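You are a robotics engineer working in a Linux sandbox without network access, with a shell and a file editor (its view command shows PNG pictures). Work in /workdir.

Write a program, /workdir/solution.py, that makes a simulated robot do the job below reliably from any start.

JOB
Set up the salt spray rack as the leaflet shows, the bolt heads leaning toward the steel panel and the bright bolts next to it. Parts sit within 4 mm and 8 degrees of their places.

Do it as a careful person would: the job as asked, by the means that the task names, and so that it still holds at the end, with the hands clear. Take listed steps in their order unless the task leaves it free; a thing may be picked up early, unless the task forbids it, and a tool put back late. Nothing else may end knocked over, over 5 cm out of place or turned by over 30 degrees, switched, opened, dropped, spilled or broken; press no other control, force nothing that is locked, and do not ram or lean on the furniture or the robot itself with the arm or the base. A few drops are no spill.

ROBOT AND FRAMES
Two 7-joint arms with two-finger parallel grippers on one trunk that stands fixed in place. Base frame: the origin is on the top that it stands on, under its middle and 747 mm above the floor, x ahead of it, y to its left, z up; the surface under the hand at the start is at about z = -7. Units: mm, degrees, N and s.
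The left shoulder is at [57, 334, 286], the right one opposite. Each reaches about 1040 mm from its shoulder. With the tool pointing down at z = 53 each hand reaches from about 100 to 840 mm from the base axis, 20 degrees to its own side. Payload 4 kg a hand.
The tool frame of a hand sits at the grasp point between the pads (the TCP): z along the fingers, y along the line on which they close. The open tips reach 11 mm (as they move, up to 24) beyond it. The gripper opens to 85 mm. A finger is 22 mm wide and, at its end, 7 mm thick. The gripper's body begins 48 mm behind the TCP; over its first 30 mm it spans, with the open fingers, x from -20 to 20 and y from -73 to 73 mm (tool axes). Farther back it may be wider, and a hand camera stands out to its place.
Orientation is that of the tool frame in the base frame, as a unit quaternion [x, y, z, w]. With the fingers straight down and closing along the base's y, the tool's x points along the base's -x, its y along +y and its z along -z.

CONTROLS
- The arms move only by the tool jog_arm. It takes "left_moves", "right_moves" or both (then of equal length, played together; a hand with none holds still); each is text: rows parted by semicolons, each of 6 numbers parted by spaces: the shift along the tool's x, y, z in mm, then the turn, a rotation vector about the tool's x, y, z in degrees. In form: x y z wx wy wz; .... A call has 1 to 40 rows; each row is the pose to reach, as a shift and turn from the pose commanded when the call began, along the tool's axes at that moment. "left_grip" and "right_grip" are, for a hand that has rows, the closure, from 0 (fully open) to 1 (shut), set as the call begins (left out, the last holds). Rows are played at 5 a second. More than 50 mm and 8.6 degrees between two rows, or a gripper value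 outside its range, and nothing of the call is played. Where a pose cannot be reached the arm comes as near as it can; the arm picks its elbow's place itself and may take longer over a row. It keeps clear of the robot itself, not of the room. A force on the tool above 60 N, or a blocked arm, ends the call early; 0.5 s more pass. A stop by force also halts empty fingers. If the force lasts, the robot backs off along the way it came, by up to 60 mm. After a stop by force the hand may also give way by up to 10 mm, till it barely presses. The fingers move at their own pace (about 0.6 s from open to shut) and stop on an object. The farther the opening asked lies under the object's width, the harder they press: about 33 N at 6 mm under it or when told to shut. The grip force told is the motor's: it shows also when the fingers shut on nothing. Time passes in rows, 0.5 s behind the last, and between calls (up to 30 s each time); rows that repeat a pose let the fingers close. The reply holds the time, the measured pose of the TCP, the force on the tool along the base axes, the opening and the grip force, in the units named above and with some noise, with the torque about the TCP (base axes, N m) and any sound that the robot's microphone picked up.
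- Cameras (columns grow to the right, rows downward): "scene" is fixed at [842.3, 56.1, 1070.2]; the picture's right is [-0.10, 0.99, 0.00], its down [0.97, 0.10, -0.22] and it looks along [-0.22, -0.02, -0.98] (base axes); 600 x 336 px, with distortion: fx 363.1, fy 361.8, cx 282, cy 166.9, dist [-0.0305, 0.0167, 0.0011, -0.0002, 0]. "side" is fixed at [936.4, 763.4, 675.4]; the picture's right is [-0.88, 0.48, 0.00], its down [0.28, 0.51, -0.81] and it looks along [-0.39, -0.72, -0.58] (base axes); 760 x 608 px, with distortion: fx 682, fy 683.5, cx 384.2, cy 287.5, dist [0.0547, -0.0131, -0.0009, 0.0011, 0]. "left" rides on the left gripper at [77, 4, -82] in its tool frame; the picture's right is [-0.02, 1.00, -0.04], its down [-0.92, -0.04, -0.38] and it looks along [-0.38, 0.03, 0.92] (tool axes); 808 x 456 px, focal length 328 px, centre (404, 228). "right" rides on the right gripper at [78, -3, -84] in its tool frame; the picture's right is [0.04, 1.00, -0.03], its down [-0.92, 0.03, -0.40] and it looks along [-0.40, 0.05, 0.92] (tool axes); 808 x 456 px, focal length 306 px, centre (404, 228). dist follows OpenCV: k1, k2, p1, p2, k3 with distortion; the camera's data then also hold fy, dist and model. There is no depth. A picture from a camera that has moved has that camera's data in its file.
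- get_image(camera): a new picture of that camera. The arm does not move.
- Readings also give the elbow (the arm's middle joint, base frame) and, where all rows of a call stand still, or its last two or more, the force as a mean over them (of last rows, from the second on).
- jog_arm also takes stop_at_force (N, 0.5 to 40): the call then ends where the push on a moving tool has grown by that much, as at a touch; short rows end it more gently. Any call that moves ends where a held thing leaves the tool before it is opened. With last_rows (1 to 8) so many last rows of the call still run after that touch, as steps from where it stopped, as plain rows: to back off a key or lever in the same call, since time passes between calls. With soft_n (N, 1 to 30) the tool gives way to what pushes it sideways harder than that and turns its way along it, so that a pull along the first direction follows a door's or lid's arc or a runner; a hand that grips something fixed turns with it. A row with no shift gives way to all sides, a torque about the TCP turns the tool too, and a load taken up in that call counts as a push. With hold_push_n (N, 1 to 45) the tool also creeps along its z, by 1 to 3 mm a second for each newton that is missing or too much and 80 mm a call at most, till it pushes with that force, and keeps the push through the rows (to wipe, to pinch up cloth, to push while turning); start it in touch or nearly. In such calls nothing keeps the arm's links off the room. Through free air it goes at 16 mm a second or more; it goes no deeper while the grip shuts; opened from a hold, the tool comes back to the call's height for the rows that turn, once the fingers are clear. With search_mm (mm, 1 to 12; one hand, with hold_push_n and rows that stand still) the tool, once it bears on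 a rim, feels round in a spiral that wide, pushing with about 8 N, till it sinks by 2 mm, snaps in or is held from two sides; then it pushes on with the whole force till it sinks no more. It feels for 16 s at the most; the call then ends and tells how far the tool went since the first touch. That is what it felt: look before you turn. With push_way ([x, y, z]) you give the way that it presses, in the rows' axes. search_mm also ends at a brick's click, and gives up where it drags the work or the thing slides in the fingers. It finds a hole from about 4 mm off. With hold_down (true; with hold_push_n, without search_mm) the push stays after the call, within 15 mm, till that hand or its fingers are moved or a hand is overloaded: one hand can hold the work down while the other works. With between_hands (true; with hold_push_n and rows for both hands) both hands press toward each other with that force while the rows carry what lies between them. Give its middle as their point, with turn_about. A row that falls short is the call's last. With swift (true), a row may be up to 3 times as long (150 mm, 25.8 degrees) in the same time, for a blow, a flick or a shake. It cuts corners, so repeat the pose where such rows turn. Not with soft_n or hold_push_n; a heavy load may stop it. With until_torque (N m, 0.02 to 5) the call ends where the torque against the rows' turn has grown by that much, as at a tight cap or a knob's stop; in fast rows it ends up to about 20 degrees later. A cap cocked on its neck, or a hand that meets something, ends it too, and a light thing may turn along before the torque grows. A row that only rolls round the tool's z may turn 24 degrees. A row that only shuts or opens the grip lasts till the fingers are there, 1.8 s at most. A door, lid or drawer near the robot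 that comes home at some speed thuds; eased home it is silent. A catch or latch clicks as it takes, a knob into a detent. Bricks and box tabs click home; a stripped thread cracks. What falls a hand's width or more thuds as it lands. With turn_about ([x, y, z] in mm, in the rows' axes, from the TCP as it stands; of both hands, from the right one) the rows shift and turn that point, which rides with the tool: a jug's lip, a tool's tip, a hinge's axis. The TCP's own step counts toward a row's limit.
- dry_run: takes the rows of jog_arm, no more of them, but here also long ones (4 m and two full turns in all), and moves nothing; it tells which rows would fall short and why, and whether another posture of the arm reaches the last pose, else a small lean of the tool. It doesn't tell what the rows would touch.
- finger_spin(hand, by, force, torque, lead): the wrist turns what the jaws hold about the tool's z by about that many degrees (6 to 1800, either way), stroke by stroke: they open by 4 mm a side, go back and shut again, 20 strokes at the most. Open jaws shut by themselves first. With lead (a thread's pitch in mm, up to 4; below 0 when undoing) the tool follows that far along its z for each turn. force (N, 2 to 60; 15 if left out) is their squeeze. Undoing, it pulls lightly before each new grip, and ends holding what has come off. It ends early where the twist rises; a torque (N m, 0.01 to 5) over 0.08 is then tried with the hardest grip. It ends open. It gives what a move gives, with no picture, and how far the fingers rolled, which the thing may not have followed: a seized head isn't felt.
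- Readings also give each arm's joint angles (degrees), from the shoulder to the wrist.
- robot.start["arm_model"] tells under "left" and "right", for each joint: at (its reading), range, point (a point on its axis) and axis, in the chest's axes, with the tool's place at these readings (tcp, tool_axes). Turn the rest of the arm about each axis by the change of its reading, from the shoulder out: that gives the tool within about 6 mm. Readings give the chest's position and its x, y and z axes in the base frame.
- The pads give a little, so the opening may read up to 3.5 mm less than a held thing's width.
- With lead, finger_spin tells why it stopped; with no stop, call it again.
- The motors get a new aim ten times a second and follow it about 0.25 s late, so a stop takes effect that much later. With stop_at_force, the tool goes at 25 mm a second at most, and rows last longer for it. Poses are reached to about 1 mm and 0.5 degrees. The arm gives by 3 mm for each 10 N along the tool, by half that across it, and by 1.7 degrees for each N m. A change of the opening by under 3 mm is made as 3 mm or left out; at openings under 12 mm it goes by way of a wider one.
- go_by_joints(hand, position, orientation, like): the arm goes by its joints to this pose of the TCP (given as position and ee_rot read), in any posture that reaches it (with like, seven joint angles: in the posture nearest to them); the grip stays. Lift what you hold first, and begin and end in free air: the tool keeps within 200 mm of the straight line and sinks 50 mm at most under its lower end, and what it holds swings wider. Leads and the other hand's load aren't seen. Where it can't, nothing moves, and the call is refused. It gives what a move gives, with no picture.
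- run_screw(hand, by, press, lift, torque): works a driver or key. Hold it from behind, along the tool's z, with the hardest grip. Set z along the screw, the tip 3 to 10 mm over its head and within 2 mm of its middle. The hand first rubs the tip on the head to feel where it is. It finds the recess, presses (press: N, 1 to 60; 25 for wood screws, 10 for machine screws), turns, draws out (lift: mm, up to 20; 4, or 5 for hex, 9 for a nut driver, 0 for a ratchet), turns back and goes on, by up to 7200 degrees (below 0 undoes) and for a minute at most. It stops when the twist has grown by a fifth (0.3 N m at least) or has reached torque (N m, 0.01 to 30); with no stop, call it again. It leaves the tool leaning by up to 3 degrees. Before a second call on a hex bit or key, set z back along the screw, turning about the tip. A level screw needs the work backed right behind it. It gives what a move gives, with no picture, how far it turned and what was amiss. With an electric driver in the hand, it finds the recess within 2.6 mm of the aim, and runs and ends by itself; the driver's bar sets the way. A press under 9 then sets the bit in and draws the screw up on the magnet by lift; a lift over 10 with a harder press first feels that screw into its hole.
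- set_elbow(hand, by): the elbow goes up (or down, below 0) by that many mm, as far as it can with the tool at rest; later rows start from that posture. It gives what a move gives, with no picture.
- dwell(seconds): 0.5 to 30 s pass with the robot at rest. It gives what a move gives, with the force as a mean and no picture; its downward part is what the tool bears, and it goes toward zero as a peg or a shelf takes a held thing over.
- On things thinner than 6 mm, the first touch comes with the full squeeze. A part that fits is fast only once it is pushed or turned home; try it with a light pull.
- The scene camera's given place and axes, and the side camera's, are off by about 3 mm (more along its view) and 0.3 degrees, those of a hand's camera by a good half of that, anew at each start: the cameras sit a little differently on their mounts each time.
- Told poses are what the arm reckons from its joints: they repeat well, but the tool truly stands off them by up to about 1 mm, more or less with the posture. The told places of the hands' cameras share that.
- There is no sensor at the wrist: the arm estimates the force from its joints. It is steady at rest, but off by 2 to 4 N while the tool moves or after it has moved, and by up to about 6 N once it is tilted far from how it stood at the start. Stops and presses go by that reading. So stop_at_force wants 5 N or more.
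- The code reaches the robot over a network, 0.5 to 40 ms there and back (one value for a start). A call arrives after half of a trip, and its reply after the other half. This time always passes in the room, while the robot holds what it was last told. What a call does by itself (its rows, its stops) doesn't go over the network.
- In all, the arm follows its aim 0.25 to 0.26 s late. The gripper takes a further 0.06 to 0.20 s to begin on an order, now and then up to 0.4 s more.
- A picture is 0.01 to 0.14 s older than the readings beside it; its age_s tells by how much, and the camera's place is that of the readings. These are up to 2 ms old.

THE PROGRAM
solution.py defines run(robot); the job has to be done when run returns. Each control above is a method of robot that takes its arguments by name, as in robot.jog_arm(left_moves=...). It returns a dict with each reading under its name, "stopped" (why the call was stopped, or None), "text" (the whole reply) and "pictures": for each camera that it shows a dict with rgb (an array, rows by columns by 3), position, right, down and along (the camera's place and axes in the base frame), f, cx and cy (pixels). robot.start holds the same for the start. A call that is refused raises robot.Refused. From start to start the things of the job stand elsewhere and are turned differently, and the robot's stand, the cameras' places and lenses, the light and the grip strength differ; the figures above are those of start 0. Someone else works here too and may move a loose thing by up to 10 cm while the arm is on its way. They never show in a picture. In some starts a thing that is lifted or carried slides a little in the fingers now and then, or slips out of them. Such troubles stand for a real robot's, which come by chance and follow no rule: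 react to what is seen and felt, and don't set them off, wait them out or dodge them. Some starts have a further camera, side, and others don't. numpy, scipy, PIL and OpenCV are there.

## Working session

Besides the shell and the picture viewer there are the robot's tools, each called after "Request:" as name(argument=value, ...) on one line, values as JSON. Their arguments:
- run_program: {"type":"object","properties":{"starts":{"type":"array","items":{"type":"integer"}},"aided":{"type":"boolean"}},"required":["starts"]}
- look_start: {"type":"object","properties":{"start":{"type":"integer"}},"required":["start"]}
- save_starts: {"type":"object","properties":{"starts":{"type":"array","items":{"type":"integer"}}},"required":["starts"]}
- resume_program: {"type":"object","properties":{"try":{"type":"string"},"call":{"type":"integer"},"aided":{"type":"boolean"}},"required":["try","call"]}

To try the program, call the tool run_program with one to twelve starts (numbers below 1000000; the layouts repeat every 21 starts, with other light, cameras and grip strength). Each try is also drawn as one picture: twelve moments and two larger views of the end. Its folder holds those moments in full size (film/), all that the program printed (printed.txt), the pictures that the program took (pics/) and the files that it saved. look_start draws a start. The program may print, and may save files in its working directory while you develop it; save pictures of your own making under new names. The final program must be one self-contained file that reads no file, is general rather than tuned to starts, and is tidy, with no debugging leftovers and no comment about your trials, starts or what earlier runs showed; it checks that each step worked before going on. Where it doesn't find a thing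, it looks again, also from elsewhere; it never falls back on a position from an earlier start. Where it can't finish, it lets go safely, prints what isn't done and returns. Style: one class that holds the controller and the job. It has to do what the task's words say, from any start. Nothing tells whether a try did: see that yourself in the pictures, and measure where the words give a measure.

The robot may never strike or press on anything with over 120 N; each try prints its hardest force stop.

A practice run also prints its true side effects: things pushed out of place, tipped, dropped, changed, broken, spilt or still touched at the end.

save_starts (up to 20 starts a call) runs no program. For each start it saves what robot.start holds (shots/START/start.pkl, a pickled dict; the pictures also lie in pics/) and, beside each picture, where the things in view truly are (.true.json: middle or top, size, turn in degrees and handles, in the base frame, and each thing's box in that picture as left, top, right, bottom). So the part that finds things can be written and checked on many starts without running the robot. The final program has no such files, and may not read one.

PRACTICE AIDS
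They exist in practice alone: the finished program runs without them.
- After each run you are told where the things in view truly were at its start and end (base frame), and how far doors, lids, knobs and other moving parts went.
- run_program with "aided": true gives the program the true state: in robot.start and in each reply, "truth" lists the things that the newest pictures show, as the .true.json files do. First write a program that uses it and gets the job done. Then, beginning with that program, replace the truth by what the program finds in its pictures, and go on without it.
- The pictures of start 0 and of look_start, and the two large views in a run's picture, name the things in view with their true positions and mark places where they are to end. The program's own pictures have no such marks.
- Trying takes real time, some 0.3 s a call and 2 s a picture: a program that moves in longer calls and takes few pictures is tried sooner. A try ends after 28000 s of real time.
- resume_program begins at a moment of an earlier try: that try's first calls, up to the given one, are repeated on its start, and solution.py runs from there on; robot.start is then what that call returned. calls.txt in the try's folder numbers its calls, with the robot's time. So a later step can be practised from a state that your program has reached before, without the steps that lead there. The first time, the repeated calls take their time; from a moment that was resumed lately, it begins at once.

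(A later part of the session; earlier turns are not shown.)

View /workdir/v/a.png

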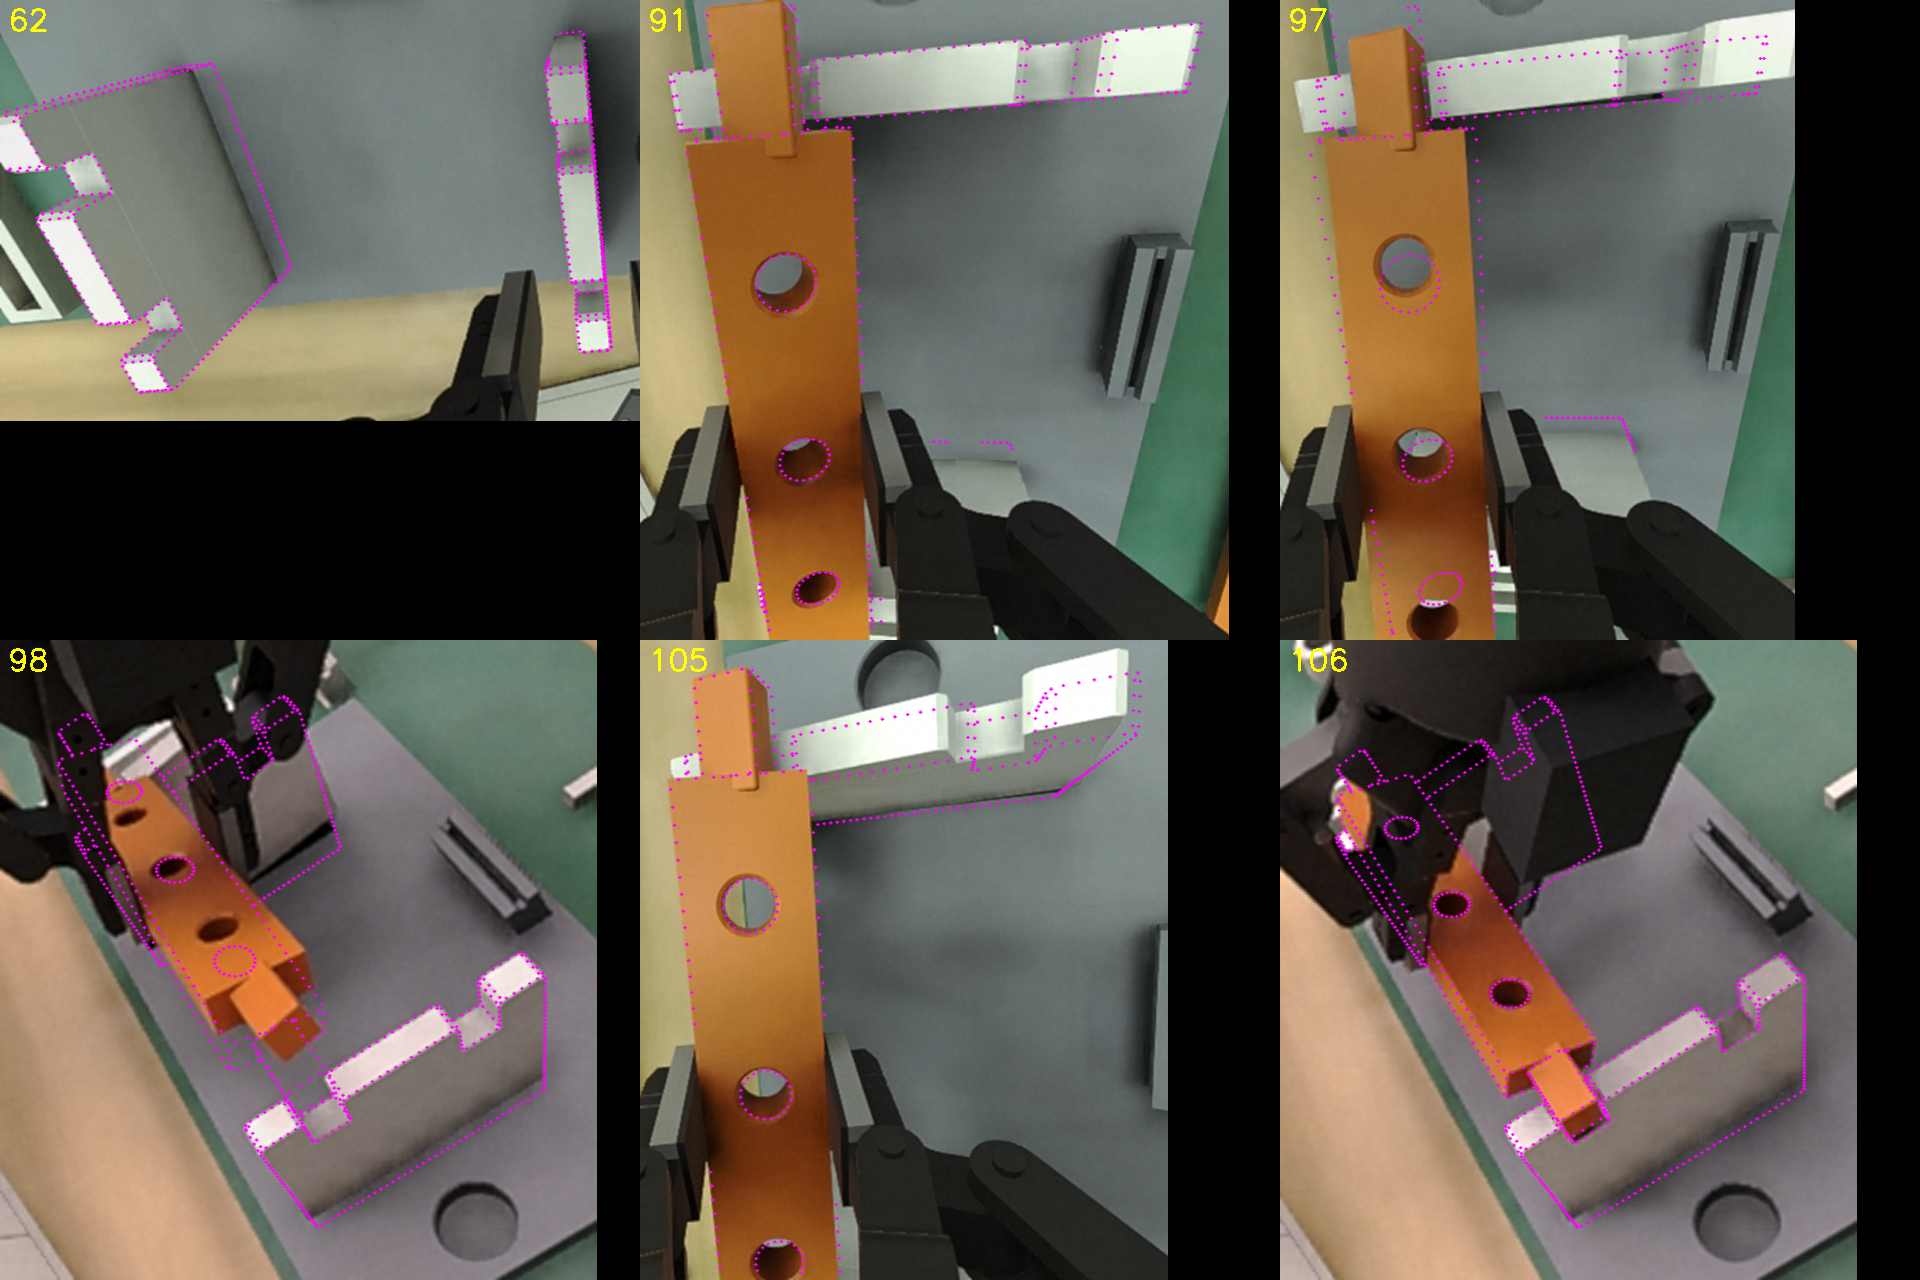

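```bash
cd /workdir && wc -l src/*.py && cat src/i_handle.py
```

```text
    90 src/a_geo.py
   151 src/b_shapes.py
   158 src/c_parts.py
   223 src/d_vision.py
   119 src/e_kinds.py
   171 src/f_detect.py
   120 src/g_arm.py
   482 src/h_control.py
   466 src/i_handle.py
    45 src/z_dev.py
  2025 total

    # ------------------------------------------------------------ choosing a grasp

    def best_way(self, hand, grasp, poses, bodies, drop):
        """The easiest of some equivalent poses of a part for a grasp, and how far short of it the hand must stay."""
        best = None
        for cost, pose in sorted(((effort(hand, pose @ grasp.tool), pose) for pose in poses), key=lambda way: way[0]):
            if cost >= (best.cost if best else np.inf):
                break
            for play in grasp.plays:
                short, gap = 0.0, finger_room(hand, pose @ grasp.tool, grasp.width, play, bodies)
                while gap < 1.2 and short + 1.5 - gap <= drop:
                    short += 1.5 - gap
                    tool = shift(*short * way_out(pose)) @ pose @ grasp.tool
                    gap = finger_room(hand, tool, grasp.width, play, bodies)
                total = cost + (1 - gap / 8) ** 2 + short / 20 + (grasp.plays[0] - play) / 6
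                if gap > 0.3 and (not best or total < best.cost):
                    best = Record(cost=total, hand=hand, grasp=grasp, pose=pose, short=short, play=play)
                if not -4 < gap < 1.2:
                    break
        return best

    def ways(self, part, pose, like=None, drop=0.0, ignored=(), twins=None):
        """How the hands can hold a part at a pose: any grasp that works, or one answer for each of some ways."""
        bodies, poses = self.bodies(without=[part, *ignored]), [pose @ twin for twin in twins or part.kind.twins]
        if like is not None:
            return [self.best_way(way.hand, way.grasp, poses, bodies, drop) for way in like]
        ways = [self.best_way(hand, grasp, poses, bodies, drop) for grasp in part.kind.grasps for hand in HANDS]
        return [way for way in ways if way]

    def pair(self, part, takes, puts):
        """The plan with the least strain and the most room, and not one that has failed."""
        def cost(take, put):
            failures = sum(hand == take.hand and grasp is take.grasp for hand, grasp in part.failures)
            # The hand that the panel faces should stay free: only that one can see how the panel is held.
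            blind = (part.kind.name == "panel") * max(SIDE[take.hand] * self.kit[1, 0], 0)
            return take.grasp.cost + take.cost + put.cost + 1.5 * failures + 5 * blind

        plans = [Record(take=take, put=put, cost=cost(take, put)) for take, put in zip(takes, puts) if take and put]
        return min(plans, key=lambda plan: plan.cost, default=None)

    def plan_direct(self, part, takes, goal):
        """A plan straight to a goal; a plate or the panel isn't turned back to front unless that is much easier."""
        plan = self.pair(part, takes, self.ways(part, goal, takes, part.kind.drop))
        if plan and part.kind.name in ("plate", "panel"):
            plan.cost += 1.5
            for twin in part.kind.twins:
                takes = self.ways(part, part.pose, twins=[twin])
                unturned = self.pair(part, takes, self.ways(part, goal, takes, part.kind.drop, twins=[twin]))
                plan = unturned if unturned and unturned.cost < plan.cost else plan
        return plan

    def spare_poses(self, part):
        """Free holders, and poses on free places of the mat (for a plate, of the base too), to set a part down in."""
        kind, things = part.kind, self.bodies(without=[part])[1:]
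        poses = [self.kit @ home for home in kind.homes + kind.perches
                 if distances(apply(self.kit @ home, kind.shape.skin), things[2:], 8).min() >= 8]
        grid = np.array([(x, y, floor_level(x, y) * (kind.name == "plate"))
                         for x, y in product(range(-40, 201, 10), range(-370, 371, 10))]) * self.scale
        for lay in (resting(kind, lay) for lay in kind.lays):
            # Over the base the points are raised, so that it doesn't count as an obstacle.
            points = grid[:, None] * (1, 1, 1.6) + apply(lay, kind.shape.skin[::2])
            free = distances(apply(self.kit, points.reshape(-1, 3)), things, 40).reshape(len(grid), -1).min(axis=1)
            free *= np.ptp(floor_level(*points.T[:2] / self.scale), axis=0) == 0
            while free.max() >= 8:
                poses.append(self.kit @ shift(*grid[free.argmax()]) @ lay)
                free *= length(grid - grid[free.argmax()]) > 110
        return poses

    def plan_stopover(self, part, takes, goal=None):
        """A plan that sets a part down elsewhere, if possible so that it can go on from there to a goal."""
        puts, best = self.ways(part, goal, drop=part.kind.drop) if goal is not None else [], None
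        for pose in self.spare_poses(part):
            elsewhere = self.load or min(apart(part.kind, pose @ twin, part.pose) for twin in part.kind.twins) > 20
            plan = elsewhere and self.pair(part, takes, self.ways(part, pose, takes, 1 if pose[2, 2] > 0.99 else 7))
            if plan and (not best or plan.cost < best.cost):
                onward = self.pair(part, self.ways(part, pose, puts), puts)
                plan.cost += onward.cost if onward else 20 + 20 * (length((pose - part.pose)[:2, 3]) < 150)
                best = plan if not best or plan.cost < best.cost else best
        return best

    def blocker(self, part):
        """The loose part that is most in the way of taking this one, if there is such a part."""
        loose = [other for other in self.parts if other is not part and other.kind.lays and not other.seat]
        takes = self.ways(part, part.pose, ignored=loose)
        if not (loose and takes):
            return None
        way = min(takes, key=lambda take: take.cost + take.grasp.cost)
        gaps = [finger_room(way.hand, way.pose @ way.grasp.tool, way.grasp.width, way.play,
                            [(other.kind.shape, other.pose)]) for other in loose]
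        return loose[np.argmin(gaps)] if min(gaps) < 1 else None

    def choose(self, parts, goal):
        """A part and a plan: straight to the goal, else by way of another place, else clearing the way first."""
        space = apply(goal, parts[0].kind.shape.skin)
        parts = [part for part in parts if distances(space, [(part.kind.shape, part.pose)], 9).min() < 5] or parts
        parts.sort(key=lambda part: (self.floor_under(part.pose) < BASE_LEVEL,
                                     length((part.pose - goal)[:2, 3]) + 200 * len(part.failures)))
        options = []
        for part in parts:
            takes = self.ways(part, part.pose)
            plan = self.plan_direct(part, takes, goal)
            if plan:
                return part, plan
            options.append((part, takes, goal))
        options += [(other, self.ways(other, other.pose), None) for other in map(self.blocker, parts) if other]
        for part, takes, target in options:
            plan = takes and self.plan_stopover(part, takes, target)
            if plan:
                log('  STOPOVER', part.kind.name, to_step(inverse(self.kit) @ plan.put.pose).round(), target is None)  #dev
                return part, plan
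        return None, None

    def plan_shove(self, part):
        """A hand and the ends of a stroke with which its shut fingers push a part toward free room."""
        bodies, points = self.bodies(without=[part]), apply(part.pose, part.kind.shape.skin)
        middle, chance = apply(part.pose, part.kind.middle), np.random.default_rng(sum(self.setbacks.values()))
        spots = np.array([(x, y, z) for x, y, _ in [middle, *chance.choice(points, 5)]
                          for z in (points[:, 2].max() - 6, middle[2] - 2)])
        strokes = []
        for bearing in range(0, 360, 10):
            axes = turn(z=bearing)[:3, :3]
            gaps = np.array([distances(points + axes @ (way, 0, 2), bodies[1:], 30) for way in (0, 10, 20, SHOVE)])
            gain = gaps[-1].mean() + 3 * min(gaps.min(), 0) + chance.uniform(0, 2)
            gain += distances(points + axes @ (SHOVE, 0, 50), bodies[1:], 30).mean()
            gain += 10 * (self.floor_under(shift(*middle + 70 * axes[:, 0])) >= 0)
            for spot, hand, yaw in product(spots, HANDS, range(0, 360, 90)):
                along, across, up = ((points - spot) @ axes).T
                struck = along[(np.abs(across) < 7) & (up > 2)]
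                if len(struck):
                    ends = [eased(hand, tool_pose(spot + axes @ (struck.min() + way, 0, 0), np.zeros(3), bearing + yaw),
                                  0.7) @ shift(z=-fingertip(0)) for way in (-16, SHOVE - 9)]
                    strokes.append((gain - length(spot - middle) / 15 - strain(hand, ends[0]), hand, *ends))
        for _, hand, start, end in sorted(strokes, key=lambda stroke: -stroke[0]):
            if (room(hand, line(shift(z=60) @ start, start, 20), 0, self.bodies(), 2) > 1
                    and room(hand, line(start, end, 8), 0, bodies, 2) > 1):
                return Record(hand=hand, start=start, end=end)
        return None

    # ------------------------------------------------------------ taking and setting down

    def shove(self, part):
        """Pushes a part that can't be gripped where it lies, to be found anew; false if there is no room for that."""
        stroke = self.plan_shove(part)
        log('  NUDGE', part.kind.name, stroke and [apply(inverse(self.kit) @ p, fingertip(0) * Z).round() for p in (stroke.start, stroke.end)])  #dev
        if stroke and self.travel(stroke.hand, shift(z=50) @ stroke.start, 0):
            if self.move(stroke.hand, stroke.start, 6, stop_at_force=TOUCH):
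                self.move(stroke.hand, stroke.end, 4, stop_at_force=TOUCH)
            self.move(stroke.hand, eased(stroke.hand, shift(z=80) @ self.tool(stroke.hand)), 15)
        self.lose(part)
        return stroke is not None

    def approach(self, part, way):
        """Looks at a part from two sides on the way in and puts the open fingers round it."""
        hand, grasp, views = way.hand, way.grasp, []
        width, above = grasp.width + way.play, eased(hand, part.pose @ grasp.tool @ shift(z=-LOOK_BACK))
        besides = [pose for pose in (above @ shift(y=50), above @ shift(y=-50))
                   if strain(hand, pose) < np.inf and room(hand, [pose], width, self.bodies(), 15) >= 15]
        if not self.travel(hand, max(besides, key=lambda pose: pose[2, 3], default=above), width):
            return False
        for backs in ((LOOK_BACK, LOOK_CLOSE, LOOK_CLOSE), (LOOK_CLOSE - 5,)):
            views.append(self.look(hand))
            if not self.follow(part, views):
                self.lose(part)
                return False
            path = [eased(hand, part.pose @ grasp.tool @ shift(z=-back), 1) for back in backs]
            if angle(part.pose[:3, 1], way.pose[:3, 1]) > 90 or not self.play(hand, path):
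                return False
        return self.move(hand, part.pose @ grasp.tool, 5, stop_at_force=TOUCH + 2)

    def unwedged(self, part):
        """The part's pose, but in line with the slot if it leans in one: there it would jam when pulled."""
        home = self.kit @ part.kind.homes[0] if part.kind.name == "panel" else part.pose
        local = inverse(home) @ part.pose
        if length(local[:3, 3]) > 6 or angle(local[:3, 2], Z) > 8:
            return part.pose
        return home @ shift(0, *local[1:3, 3]) @ turn(z=180 * (local[0, 0] < 0))

    def pick(self, part, way):
        """Grips a part and draws it out of wherever it stands."""
        hand, grasp = way.hand, way.grasp
        part.pose = way.pose
        if not self.approach(part, way):
            self.move(hand, self.tool(hand) @ shift(z=-LOOK_CLOSE), 12)
            return False
        off = to_step(inverse(self.reading(hand)) @ self.true_to_told[hand] @ part.pose @ grasp.tool)
        self.set_opening(hand, grasp.width - 10)
        grip = to_pose(off * (1, 0, 1, 0, 1, 0)) @ inverse(grasp.tool)
        self.load = Record(hand=hand, part=part, grip=grip, width=self.opening(hand), eyes=[hand], unseen=0)
        log('   gripped', grasp.width, self.opening(hand))  #dev
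        if abs(self.load.width - grasp.width) > 5:
            self.release(way)
            self.lose(part)
            return False
        free = self.unwedged(part) @ inverse(part.pose) @ self.tool(hand)
        out = way_out(free @ grip)
        self.play(hand, [shift(*rise * out) @ free for rise in (0, 0.5, 2, 5, 9, 14, 20, 28, 28)])
        if self.still_holding():
            self.draw_from_under_bars()
        return self.still_holding()

    def draw_from_under_bars(self):
        """Moves the held part sideways till no seated bar is over it."""
        hand, points = self.load.hand, apply(self.held_pose(), self.load.part.kind.shape.skin)
        column = np.vstack([points + rise * Z for rise in range(0, 60, 8)])
        bars = [(part.kind.shape, part.pose) for (name, _), part in self.seated().items() if name == "bar"]
        if distances(column, bars, 3).min() < 3:
            way = self.kit[:3, 0] * np.sign((self.tool(hand) - bars[0][1])[:3, 3] @ self.kit[:3, 0])
            far = max(range(0, 220, 10), key=lambda far: distances(column + far * way, bars, 6).min())
            self.move(hand, eased(hand, shift(*far * way) @ self.tool(hand), 1), 8, stop_at_force=TOUCH)

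    def release(self, way):
        self.set_opening(way.hand, way.grasp.width + way.play)
        self.load, tool = None, self.tool(way.hand)
        self.play(way.hand, [eased(way.hand, tool @ shift(z=-back), 1) for back in (8, 18, 30, 45, 60, 60)])

    def held_pose(self):
        return inverse(self.true_to_told[self.load.hand]) @ self.reading(self.load.hand) @ self.load.grip

    def still_holding(self):
        """Whether the fingers still feel the part; one that has slipped out counts as lost."""
        load = self.load
        if load and self.opening(load.hand) < max(load.width - 6.5, 0.8):
            load.part.pose = self.held_pose()
            self.lose(load.part)
            self.load = None
        return self.load is not None

    def check_grip(self):
        """Measures how the part sits in the fingers and gives how far it has slid.

        If it isn't seen, that is infinity at first; after that the last known grip and touch have to do.
        """
        load, kind = self.load, self.load.part.kind
        views = [self.look(hand) for hand in load.eyes]
        tool, pads = views[0].carrier, shift(z=fingertip(load.width) - 8)
        views = [without_background(view, self.bodies(), (kind.shape, tool @ load.grip)) for view in views]
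        others = self.bodies() + [(gripper(round(load.width)).fingers, tool)]
        found = fit_held(kind, tool @ load.grip, tool @ pads, views, others)
        log('   grip', found.step, found.match, found.counts, 'SLID' * bool(found.slid > SLIDE))  #dev
        if found.match < FAIR_MATCH:
            load.unseen += 1
            return np.inf if load.unseen < 3 else 0
        # A small difference is more likely the picture's error than the fingers'.
        trust = 1 if found.slid > SLIDE else 0.3 * len(views)
        load.grip = pads @ to_pose(trust * found.step) @ inverse(pads) @ load.grip
        return found.slid

    def call_watcher(self):
        """Brings the free hand's camera to see the held part from another side; true if it has just come."""
        load, watcher = self.load, OTHER[self.load.hand]
        if watcher in load.eyes:
            return False
        side = self.kit[:3, 0] + 0.6 * Z if load.part.kind.name == "panel" else Z + SIDE[watcher] * Y
        if self.go_to_see(self.held_pose()[:3, 3], hands=[watcher], side=side):
            load.eyes.append(watcher)
        else:
            self.park(watcher)
        return watcher in load.eyes

    def as_held(self, way):
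        """A way with the grasp as the part now sits in the fingers."""
        return altered(way, grasp=altered(way.grasp, tool=inverse(self.load.grip)))

    def adapt(self, way):
        """Fits a way to a part that has slid in the fingers; false if the hand would no longer have room."""
        kind, grasp = self.load.part.kind, self.as_held(way).grasp
        for twins in (UPRIGHT, kind.twins):
            better = self.best_way(way.hand, grasp, [way.pose @ twin for twin in twins], self.bodies(), kind.drop)
            if better:
                vars(way).update(vars(better))
                return True
        log('   NO WAY after slide')  #dev
        return False

    def over(self, way, height):
        return eased(way.hand, shift(*height * way_out(way.pose)) @ way.pose @ inverse(self.load.grip), 1.05)

    def line_up(self, way, entry, watched):
        """Brings the held part just over a place and makes sure how it sits in the fingers."""
        gap = 25
        for count in range(7):
            step = to_step(inverse(self.tool(way.hand)) @ self.over(way, entry + gap))
            if length(step[:3]) > 35 or length(step[3:]) > 12:
                gap, self.load.eyes = 25, [way.hand]
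                there = self.travel(way.hand, self.over(way, entry + gap))
            else:
                there = self.move(way.hand, self.over(way, entry + gap), 15, stop_at_force=TOUCH + 4)
            if not (self.still_holding() and there):
                return False
            slid = 0 if watched else self.check_grip()
            if (watched or slid > SLIDE) and (self.call_watcher() or watched):
                slid += self.check_grip()
            if slid > SLIDE and not self.adapt(way):
                return False
            if slid <= max(SLIDE, count) and gap < 25:
                return True
            gap = 25 if slid > 8 else 7
        return False

    def lower(self, way, entry):
        """Carries the held part over a place and lowers it in by sight and touch; true once it is there."""
        hand, kind = way.hand, self.load.part.kind

        def height():
            return (self.held_pose() - way.pose)[:3, 3] @ way_out(way.pose)

        def is_down():
            return height() < max(way.short + 2.5, min(kind.drop, entry / 2))

        for attempt in range(4):
            if not (self.still_holding() and self.line_up(way, entry, attempt or kind.name == "panel")):
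                return False
            pace = max((entry + 5 - way.short) / 18, 2)
            for aside in (shift(*tap * way.pose[:3, 1]) for tap in kind.taps):
                self.move(hand, aside @ self.over(way, entry + 5))
                self.move(hand, aside @ self.over(way, way.short), pace, stop_at_force=TOUCH)
                log('   down', height(), 'entry', entry, 'short', way.short, 'TAP' * bool(length(aside[:3, 3])))  #dev
                if not self.still_holding() or is_down():
                    break
            if self.still_holding() and attempt and not is_down() and height() < entry + 3:
                push = (-way_out(way.pose) @ self.tool(hand)[:3, :3]).tolist()
                self.play(hand, [self.tool(hand)] * 2, hold_push_n=10, search_mm=2 + attempt, push_way=push)
                log('   SEARCHED', height())  #dev
            if self.still_holding() and is_down():
                self.check_grip()
                off = apart(kind, self.held_pose(), shift(*height() * way_out(way.pose)) @ way.pose)
                log('   placed', height(), off)  #dev
                if is_down() and off < max(8, entry / 2):
                    return True
            if self.still_holding():
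                self.move(hand, shift(*max(entry + 10 - height(), 25) * way_out(way.pose)) @ self.tool(hand), 6)
        return False

    def set_down_anywhere(self, take):
        """Puts the held part on a spare place, or at worst back where it came from; gives the way taken."""
        part, out = self.load.part, way_out(take.pose)
        plan = self.plan_stopover(part, [self.as_held(take)])
        if plan:
            self.errand.append(plan.put)
            if self.lower(plan.put, 20):
                return plan.put
        if self.still_holding():
            self.travel(take.hand, shift(*60 * out) @ take.pose @ take.grasp.tool)
        if self.still_holding():
            height = apply(self.held_pose(), part.kind.shape.corners)[:, 2].min() - self.kit[2, 3]
            self.move(take.hand, shift(*-height * out) @ self.tool(take.hand), 5, stop_at_force=TOUCH)
        return take

    def transfer(self, part, plan):
        """Moves a part as planned and looks where it has come to rest."""
        part.failures.append((plan.take.hand, plan.take.grasp))
        self.errand, way = [plan.take, plan.put], plan.put
        if not self.pick(part, plan.take):
            return
        entry = part.kind.entry if self.seat_at(part.kind, way.pose) else 20
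        if not self.lower(way, entry) and self.still_holding():
            way = self.set_down_anywhere(plan.take)
        if self.still_holding():
            there = length((self.held_pose() - way.pose)[:3, 3]) < max(part.kind.drop, way.short) + 6
            part.pose, eyes = way.pose if there else self.held_pose(), self.load.eyes
            self.release(way)
            seen = self.follow(part, [self.look(hand) for hand in eyes])
            if not seen or (self.seat_at(part.kind, way.pose) and not self.claim_seat(part)):
                self.lose(part)

    # ------------------------------------------------------------ the job

    def seated(self):
        return {part.seat: part for part in self.parts if part.seat}

    def undone(self):
        return [(name, place) for name in STEPS for place in STEPS[name] if (name, place) not in self.seated()]

    def open_seats(self):
        """The empty seats of the leaflet's first unfinished step."""
        undone = self.undone()
        return [seat for seat in undone if seat[0] == undone[0][0]]

    def seat_pose(self, name, place):
        """Where a part belongs; place counts along the kit's y, for bars along its x."""
        if name.endswith("bolt"):
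            bar = self.seated()["bar", 1 if name == "bright bolt" else -1]
            return bar.pose @ turn(y=SLOPE) @ shift(0, 48 * place * self.scale, -38 * self.scale) @ turn(z=90)
        if name == "funnel":
            tube = self.seated()["tube", place]
            return placed(self.kit, apply(tube.pose, 84.2 * self.scale * Z))
        return self.on_base({"plate": shift(0, 85 * place, 4), "bar": shift(30 * place, 0, 82.8),
                             "panel": PANEL_CLIP @ shift(z=8.5), "tube": shift(0, 127 * place, 4)}[name])

    def seat_at(self, kind, pose):
        """The open seat that a part at a pose fills, if any."""
        for seat, twin in product(self.open_seats(), kind.twins):
            if seat[0] == kind.name:
                error = inverse(self.seat_pose(*seat)) @ pose @ twin
                if (length(apply(error, kind.top) - kind.top) < 4 and angle(error[:3, 2], Z) < 7.5
                        and angle(error[:3, 0], X) < 32):
                    return seat
        return None

    def claim_seat(self, part):
        """Notes that a part is seated, if it is; the seat then leaves it only a little play."""
        seat = self.seat_at(part.kind, part.pose)
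        if seat:
            exact = self.seat_pose(*seat)
            log('  SEATED', seat, apply(inverse(exact) @ part.pose, part.kind.top) - part.kind.top, round(angle(exact[:3, 2], part.pose[:3, 2]), 1), self.robot.count)  #dev
            part.seat, part.pose = seat, exact @ shift(*0.7 * np.clip((inverse(exact) @ part.pose)[:2, 3], -1, 1))
        return seat

    def advance(self):
        """Does the next thing toward the first empty seat."""
        name, place = self.open_seats()[0]
        loose = [part for part in self.parts if part.kind.name == name and not part.seat]
        for part in loose:
            if name == "tube" and not part.mouth_known and abs(part.pose[2, 2]) < 0.7:
                return self.find_mouth(part)
        part, plan = self.choose(loose, self.seat_pose(name, place)) if loose else (None, None)
        log('==', name, place, self.robot.count, plan and (plan.take.hand, 'costs', np.round([plan.take.grasp.cost, plan.take.cost, plan.put.cost], 2), 'short', round(plan.put.short), 'lean', [round(angle((w.pose @ w.grasp.tool)[:3, 2], -Z)) for w in (plan.take, plan.put)]))  #dev
        if plan:
            self.transfer(part, plan)
        elif self.missing(name):
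            self.search_bench(name)
            self.setbacks[name, place] += 5 * self.missing(name)
        elif not self.shove(loose[0]):
            self.setbacks[name, place] += 2

    def inspect(self):
        """Looks over the finished rack from the panel's side and from behind."""
        sides = [sign * self.kit[:3, 0] + 2 * Z for sign in (1, -1)]
        self.review([view for side in sides for view in self.views_of(self.spot(20, 0, 90), 1, side=side)])
        self.search(self.last_seen)

    def work(self):
        """Fills the seats in the leaflet's order till all are filled or one keeps failing."""
        while self.undone() and self.setbacks[self.undone()[0]] < MAX_SETBACKS and self.knocks < MAX_KNOCKS:
            checkpoint(self)  #dev
            self.setbacks[self.undone()[0]] += 1
            self.advance()
            if self.last_seen:
                self.search(self.last_seen * 2)
            if not self.undone():
                self.inspect()

    def survey(self):
        """Finds the kit and what lies on the bench; true if the kit is there."""
        views = self.find_kit()
        if views:
            self.kinds, keep_out, self.keep_out = part_kinds(self.scale), self.keep_out, []
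            self.find_parts(views)
            if self.missing("leaflet"):
                self.keep_out = keep_out
        return bool(views)

    def build(self):
        if self.survey():
            if any(map(self.missing, STEPS)):
                self.search_bench()
            self.work()
        for hand in HANDS:
            self.park(hand)
        if self.undone():
            print("Not in the rack:", ", ".join(name for name, _ in self.undone()))


def run(robot):
    RackBuilder(robot).build()
```

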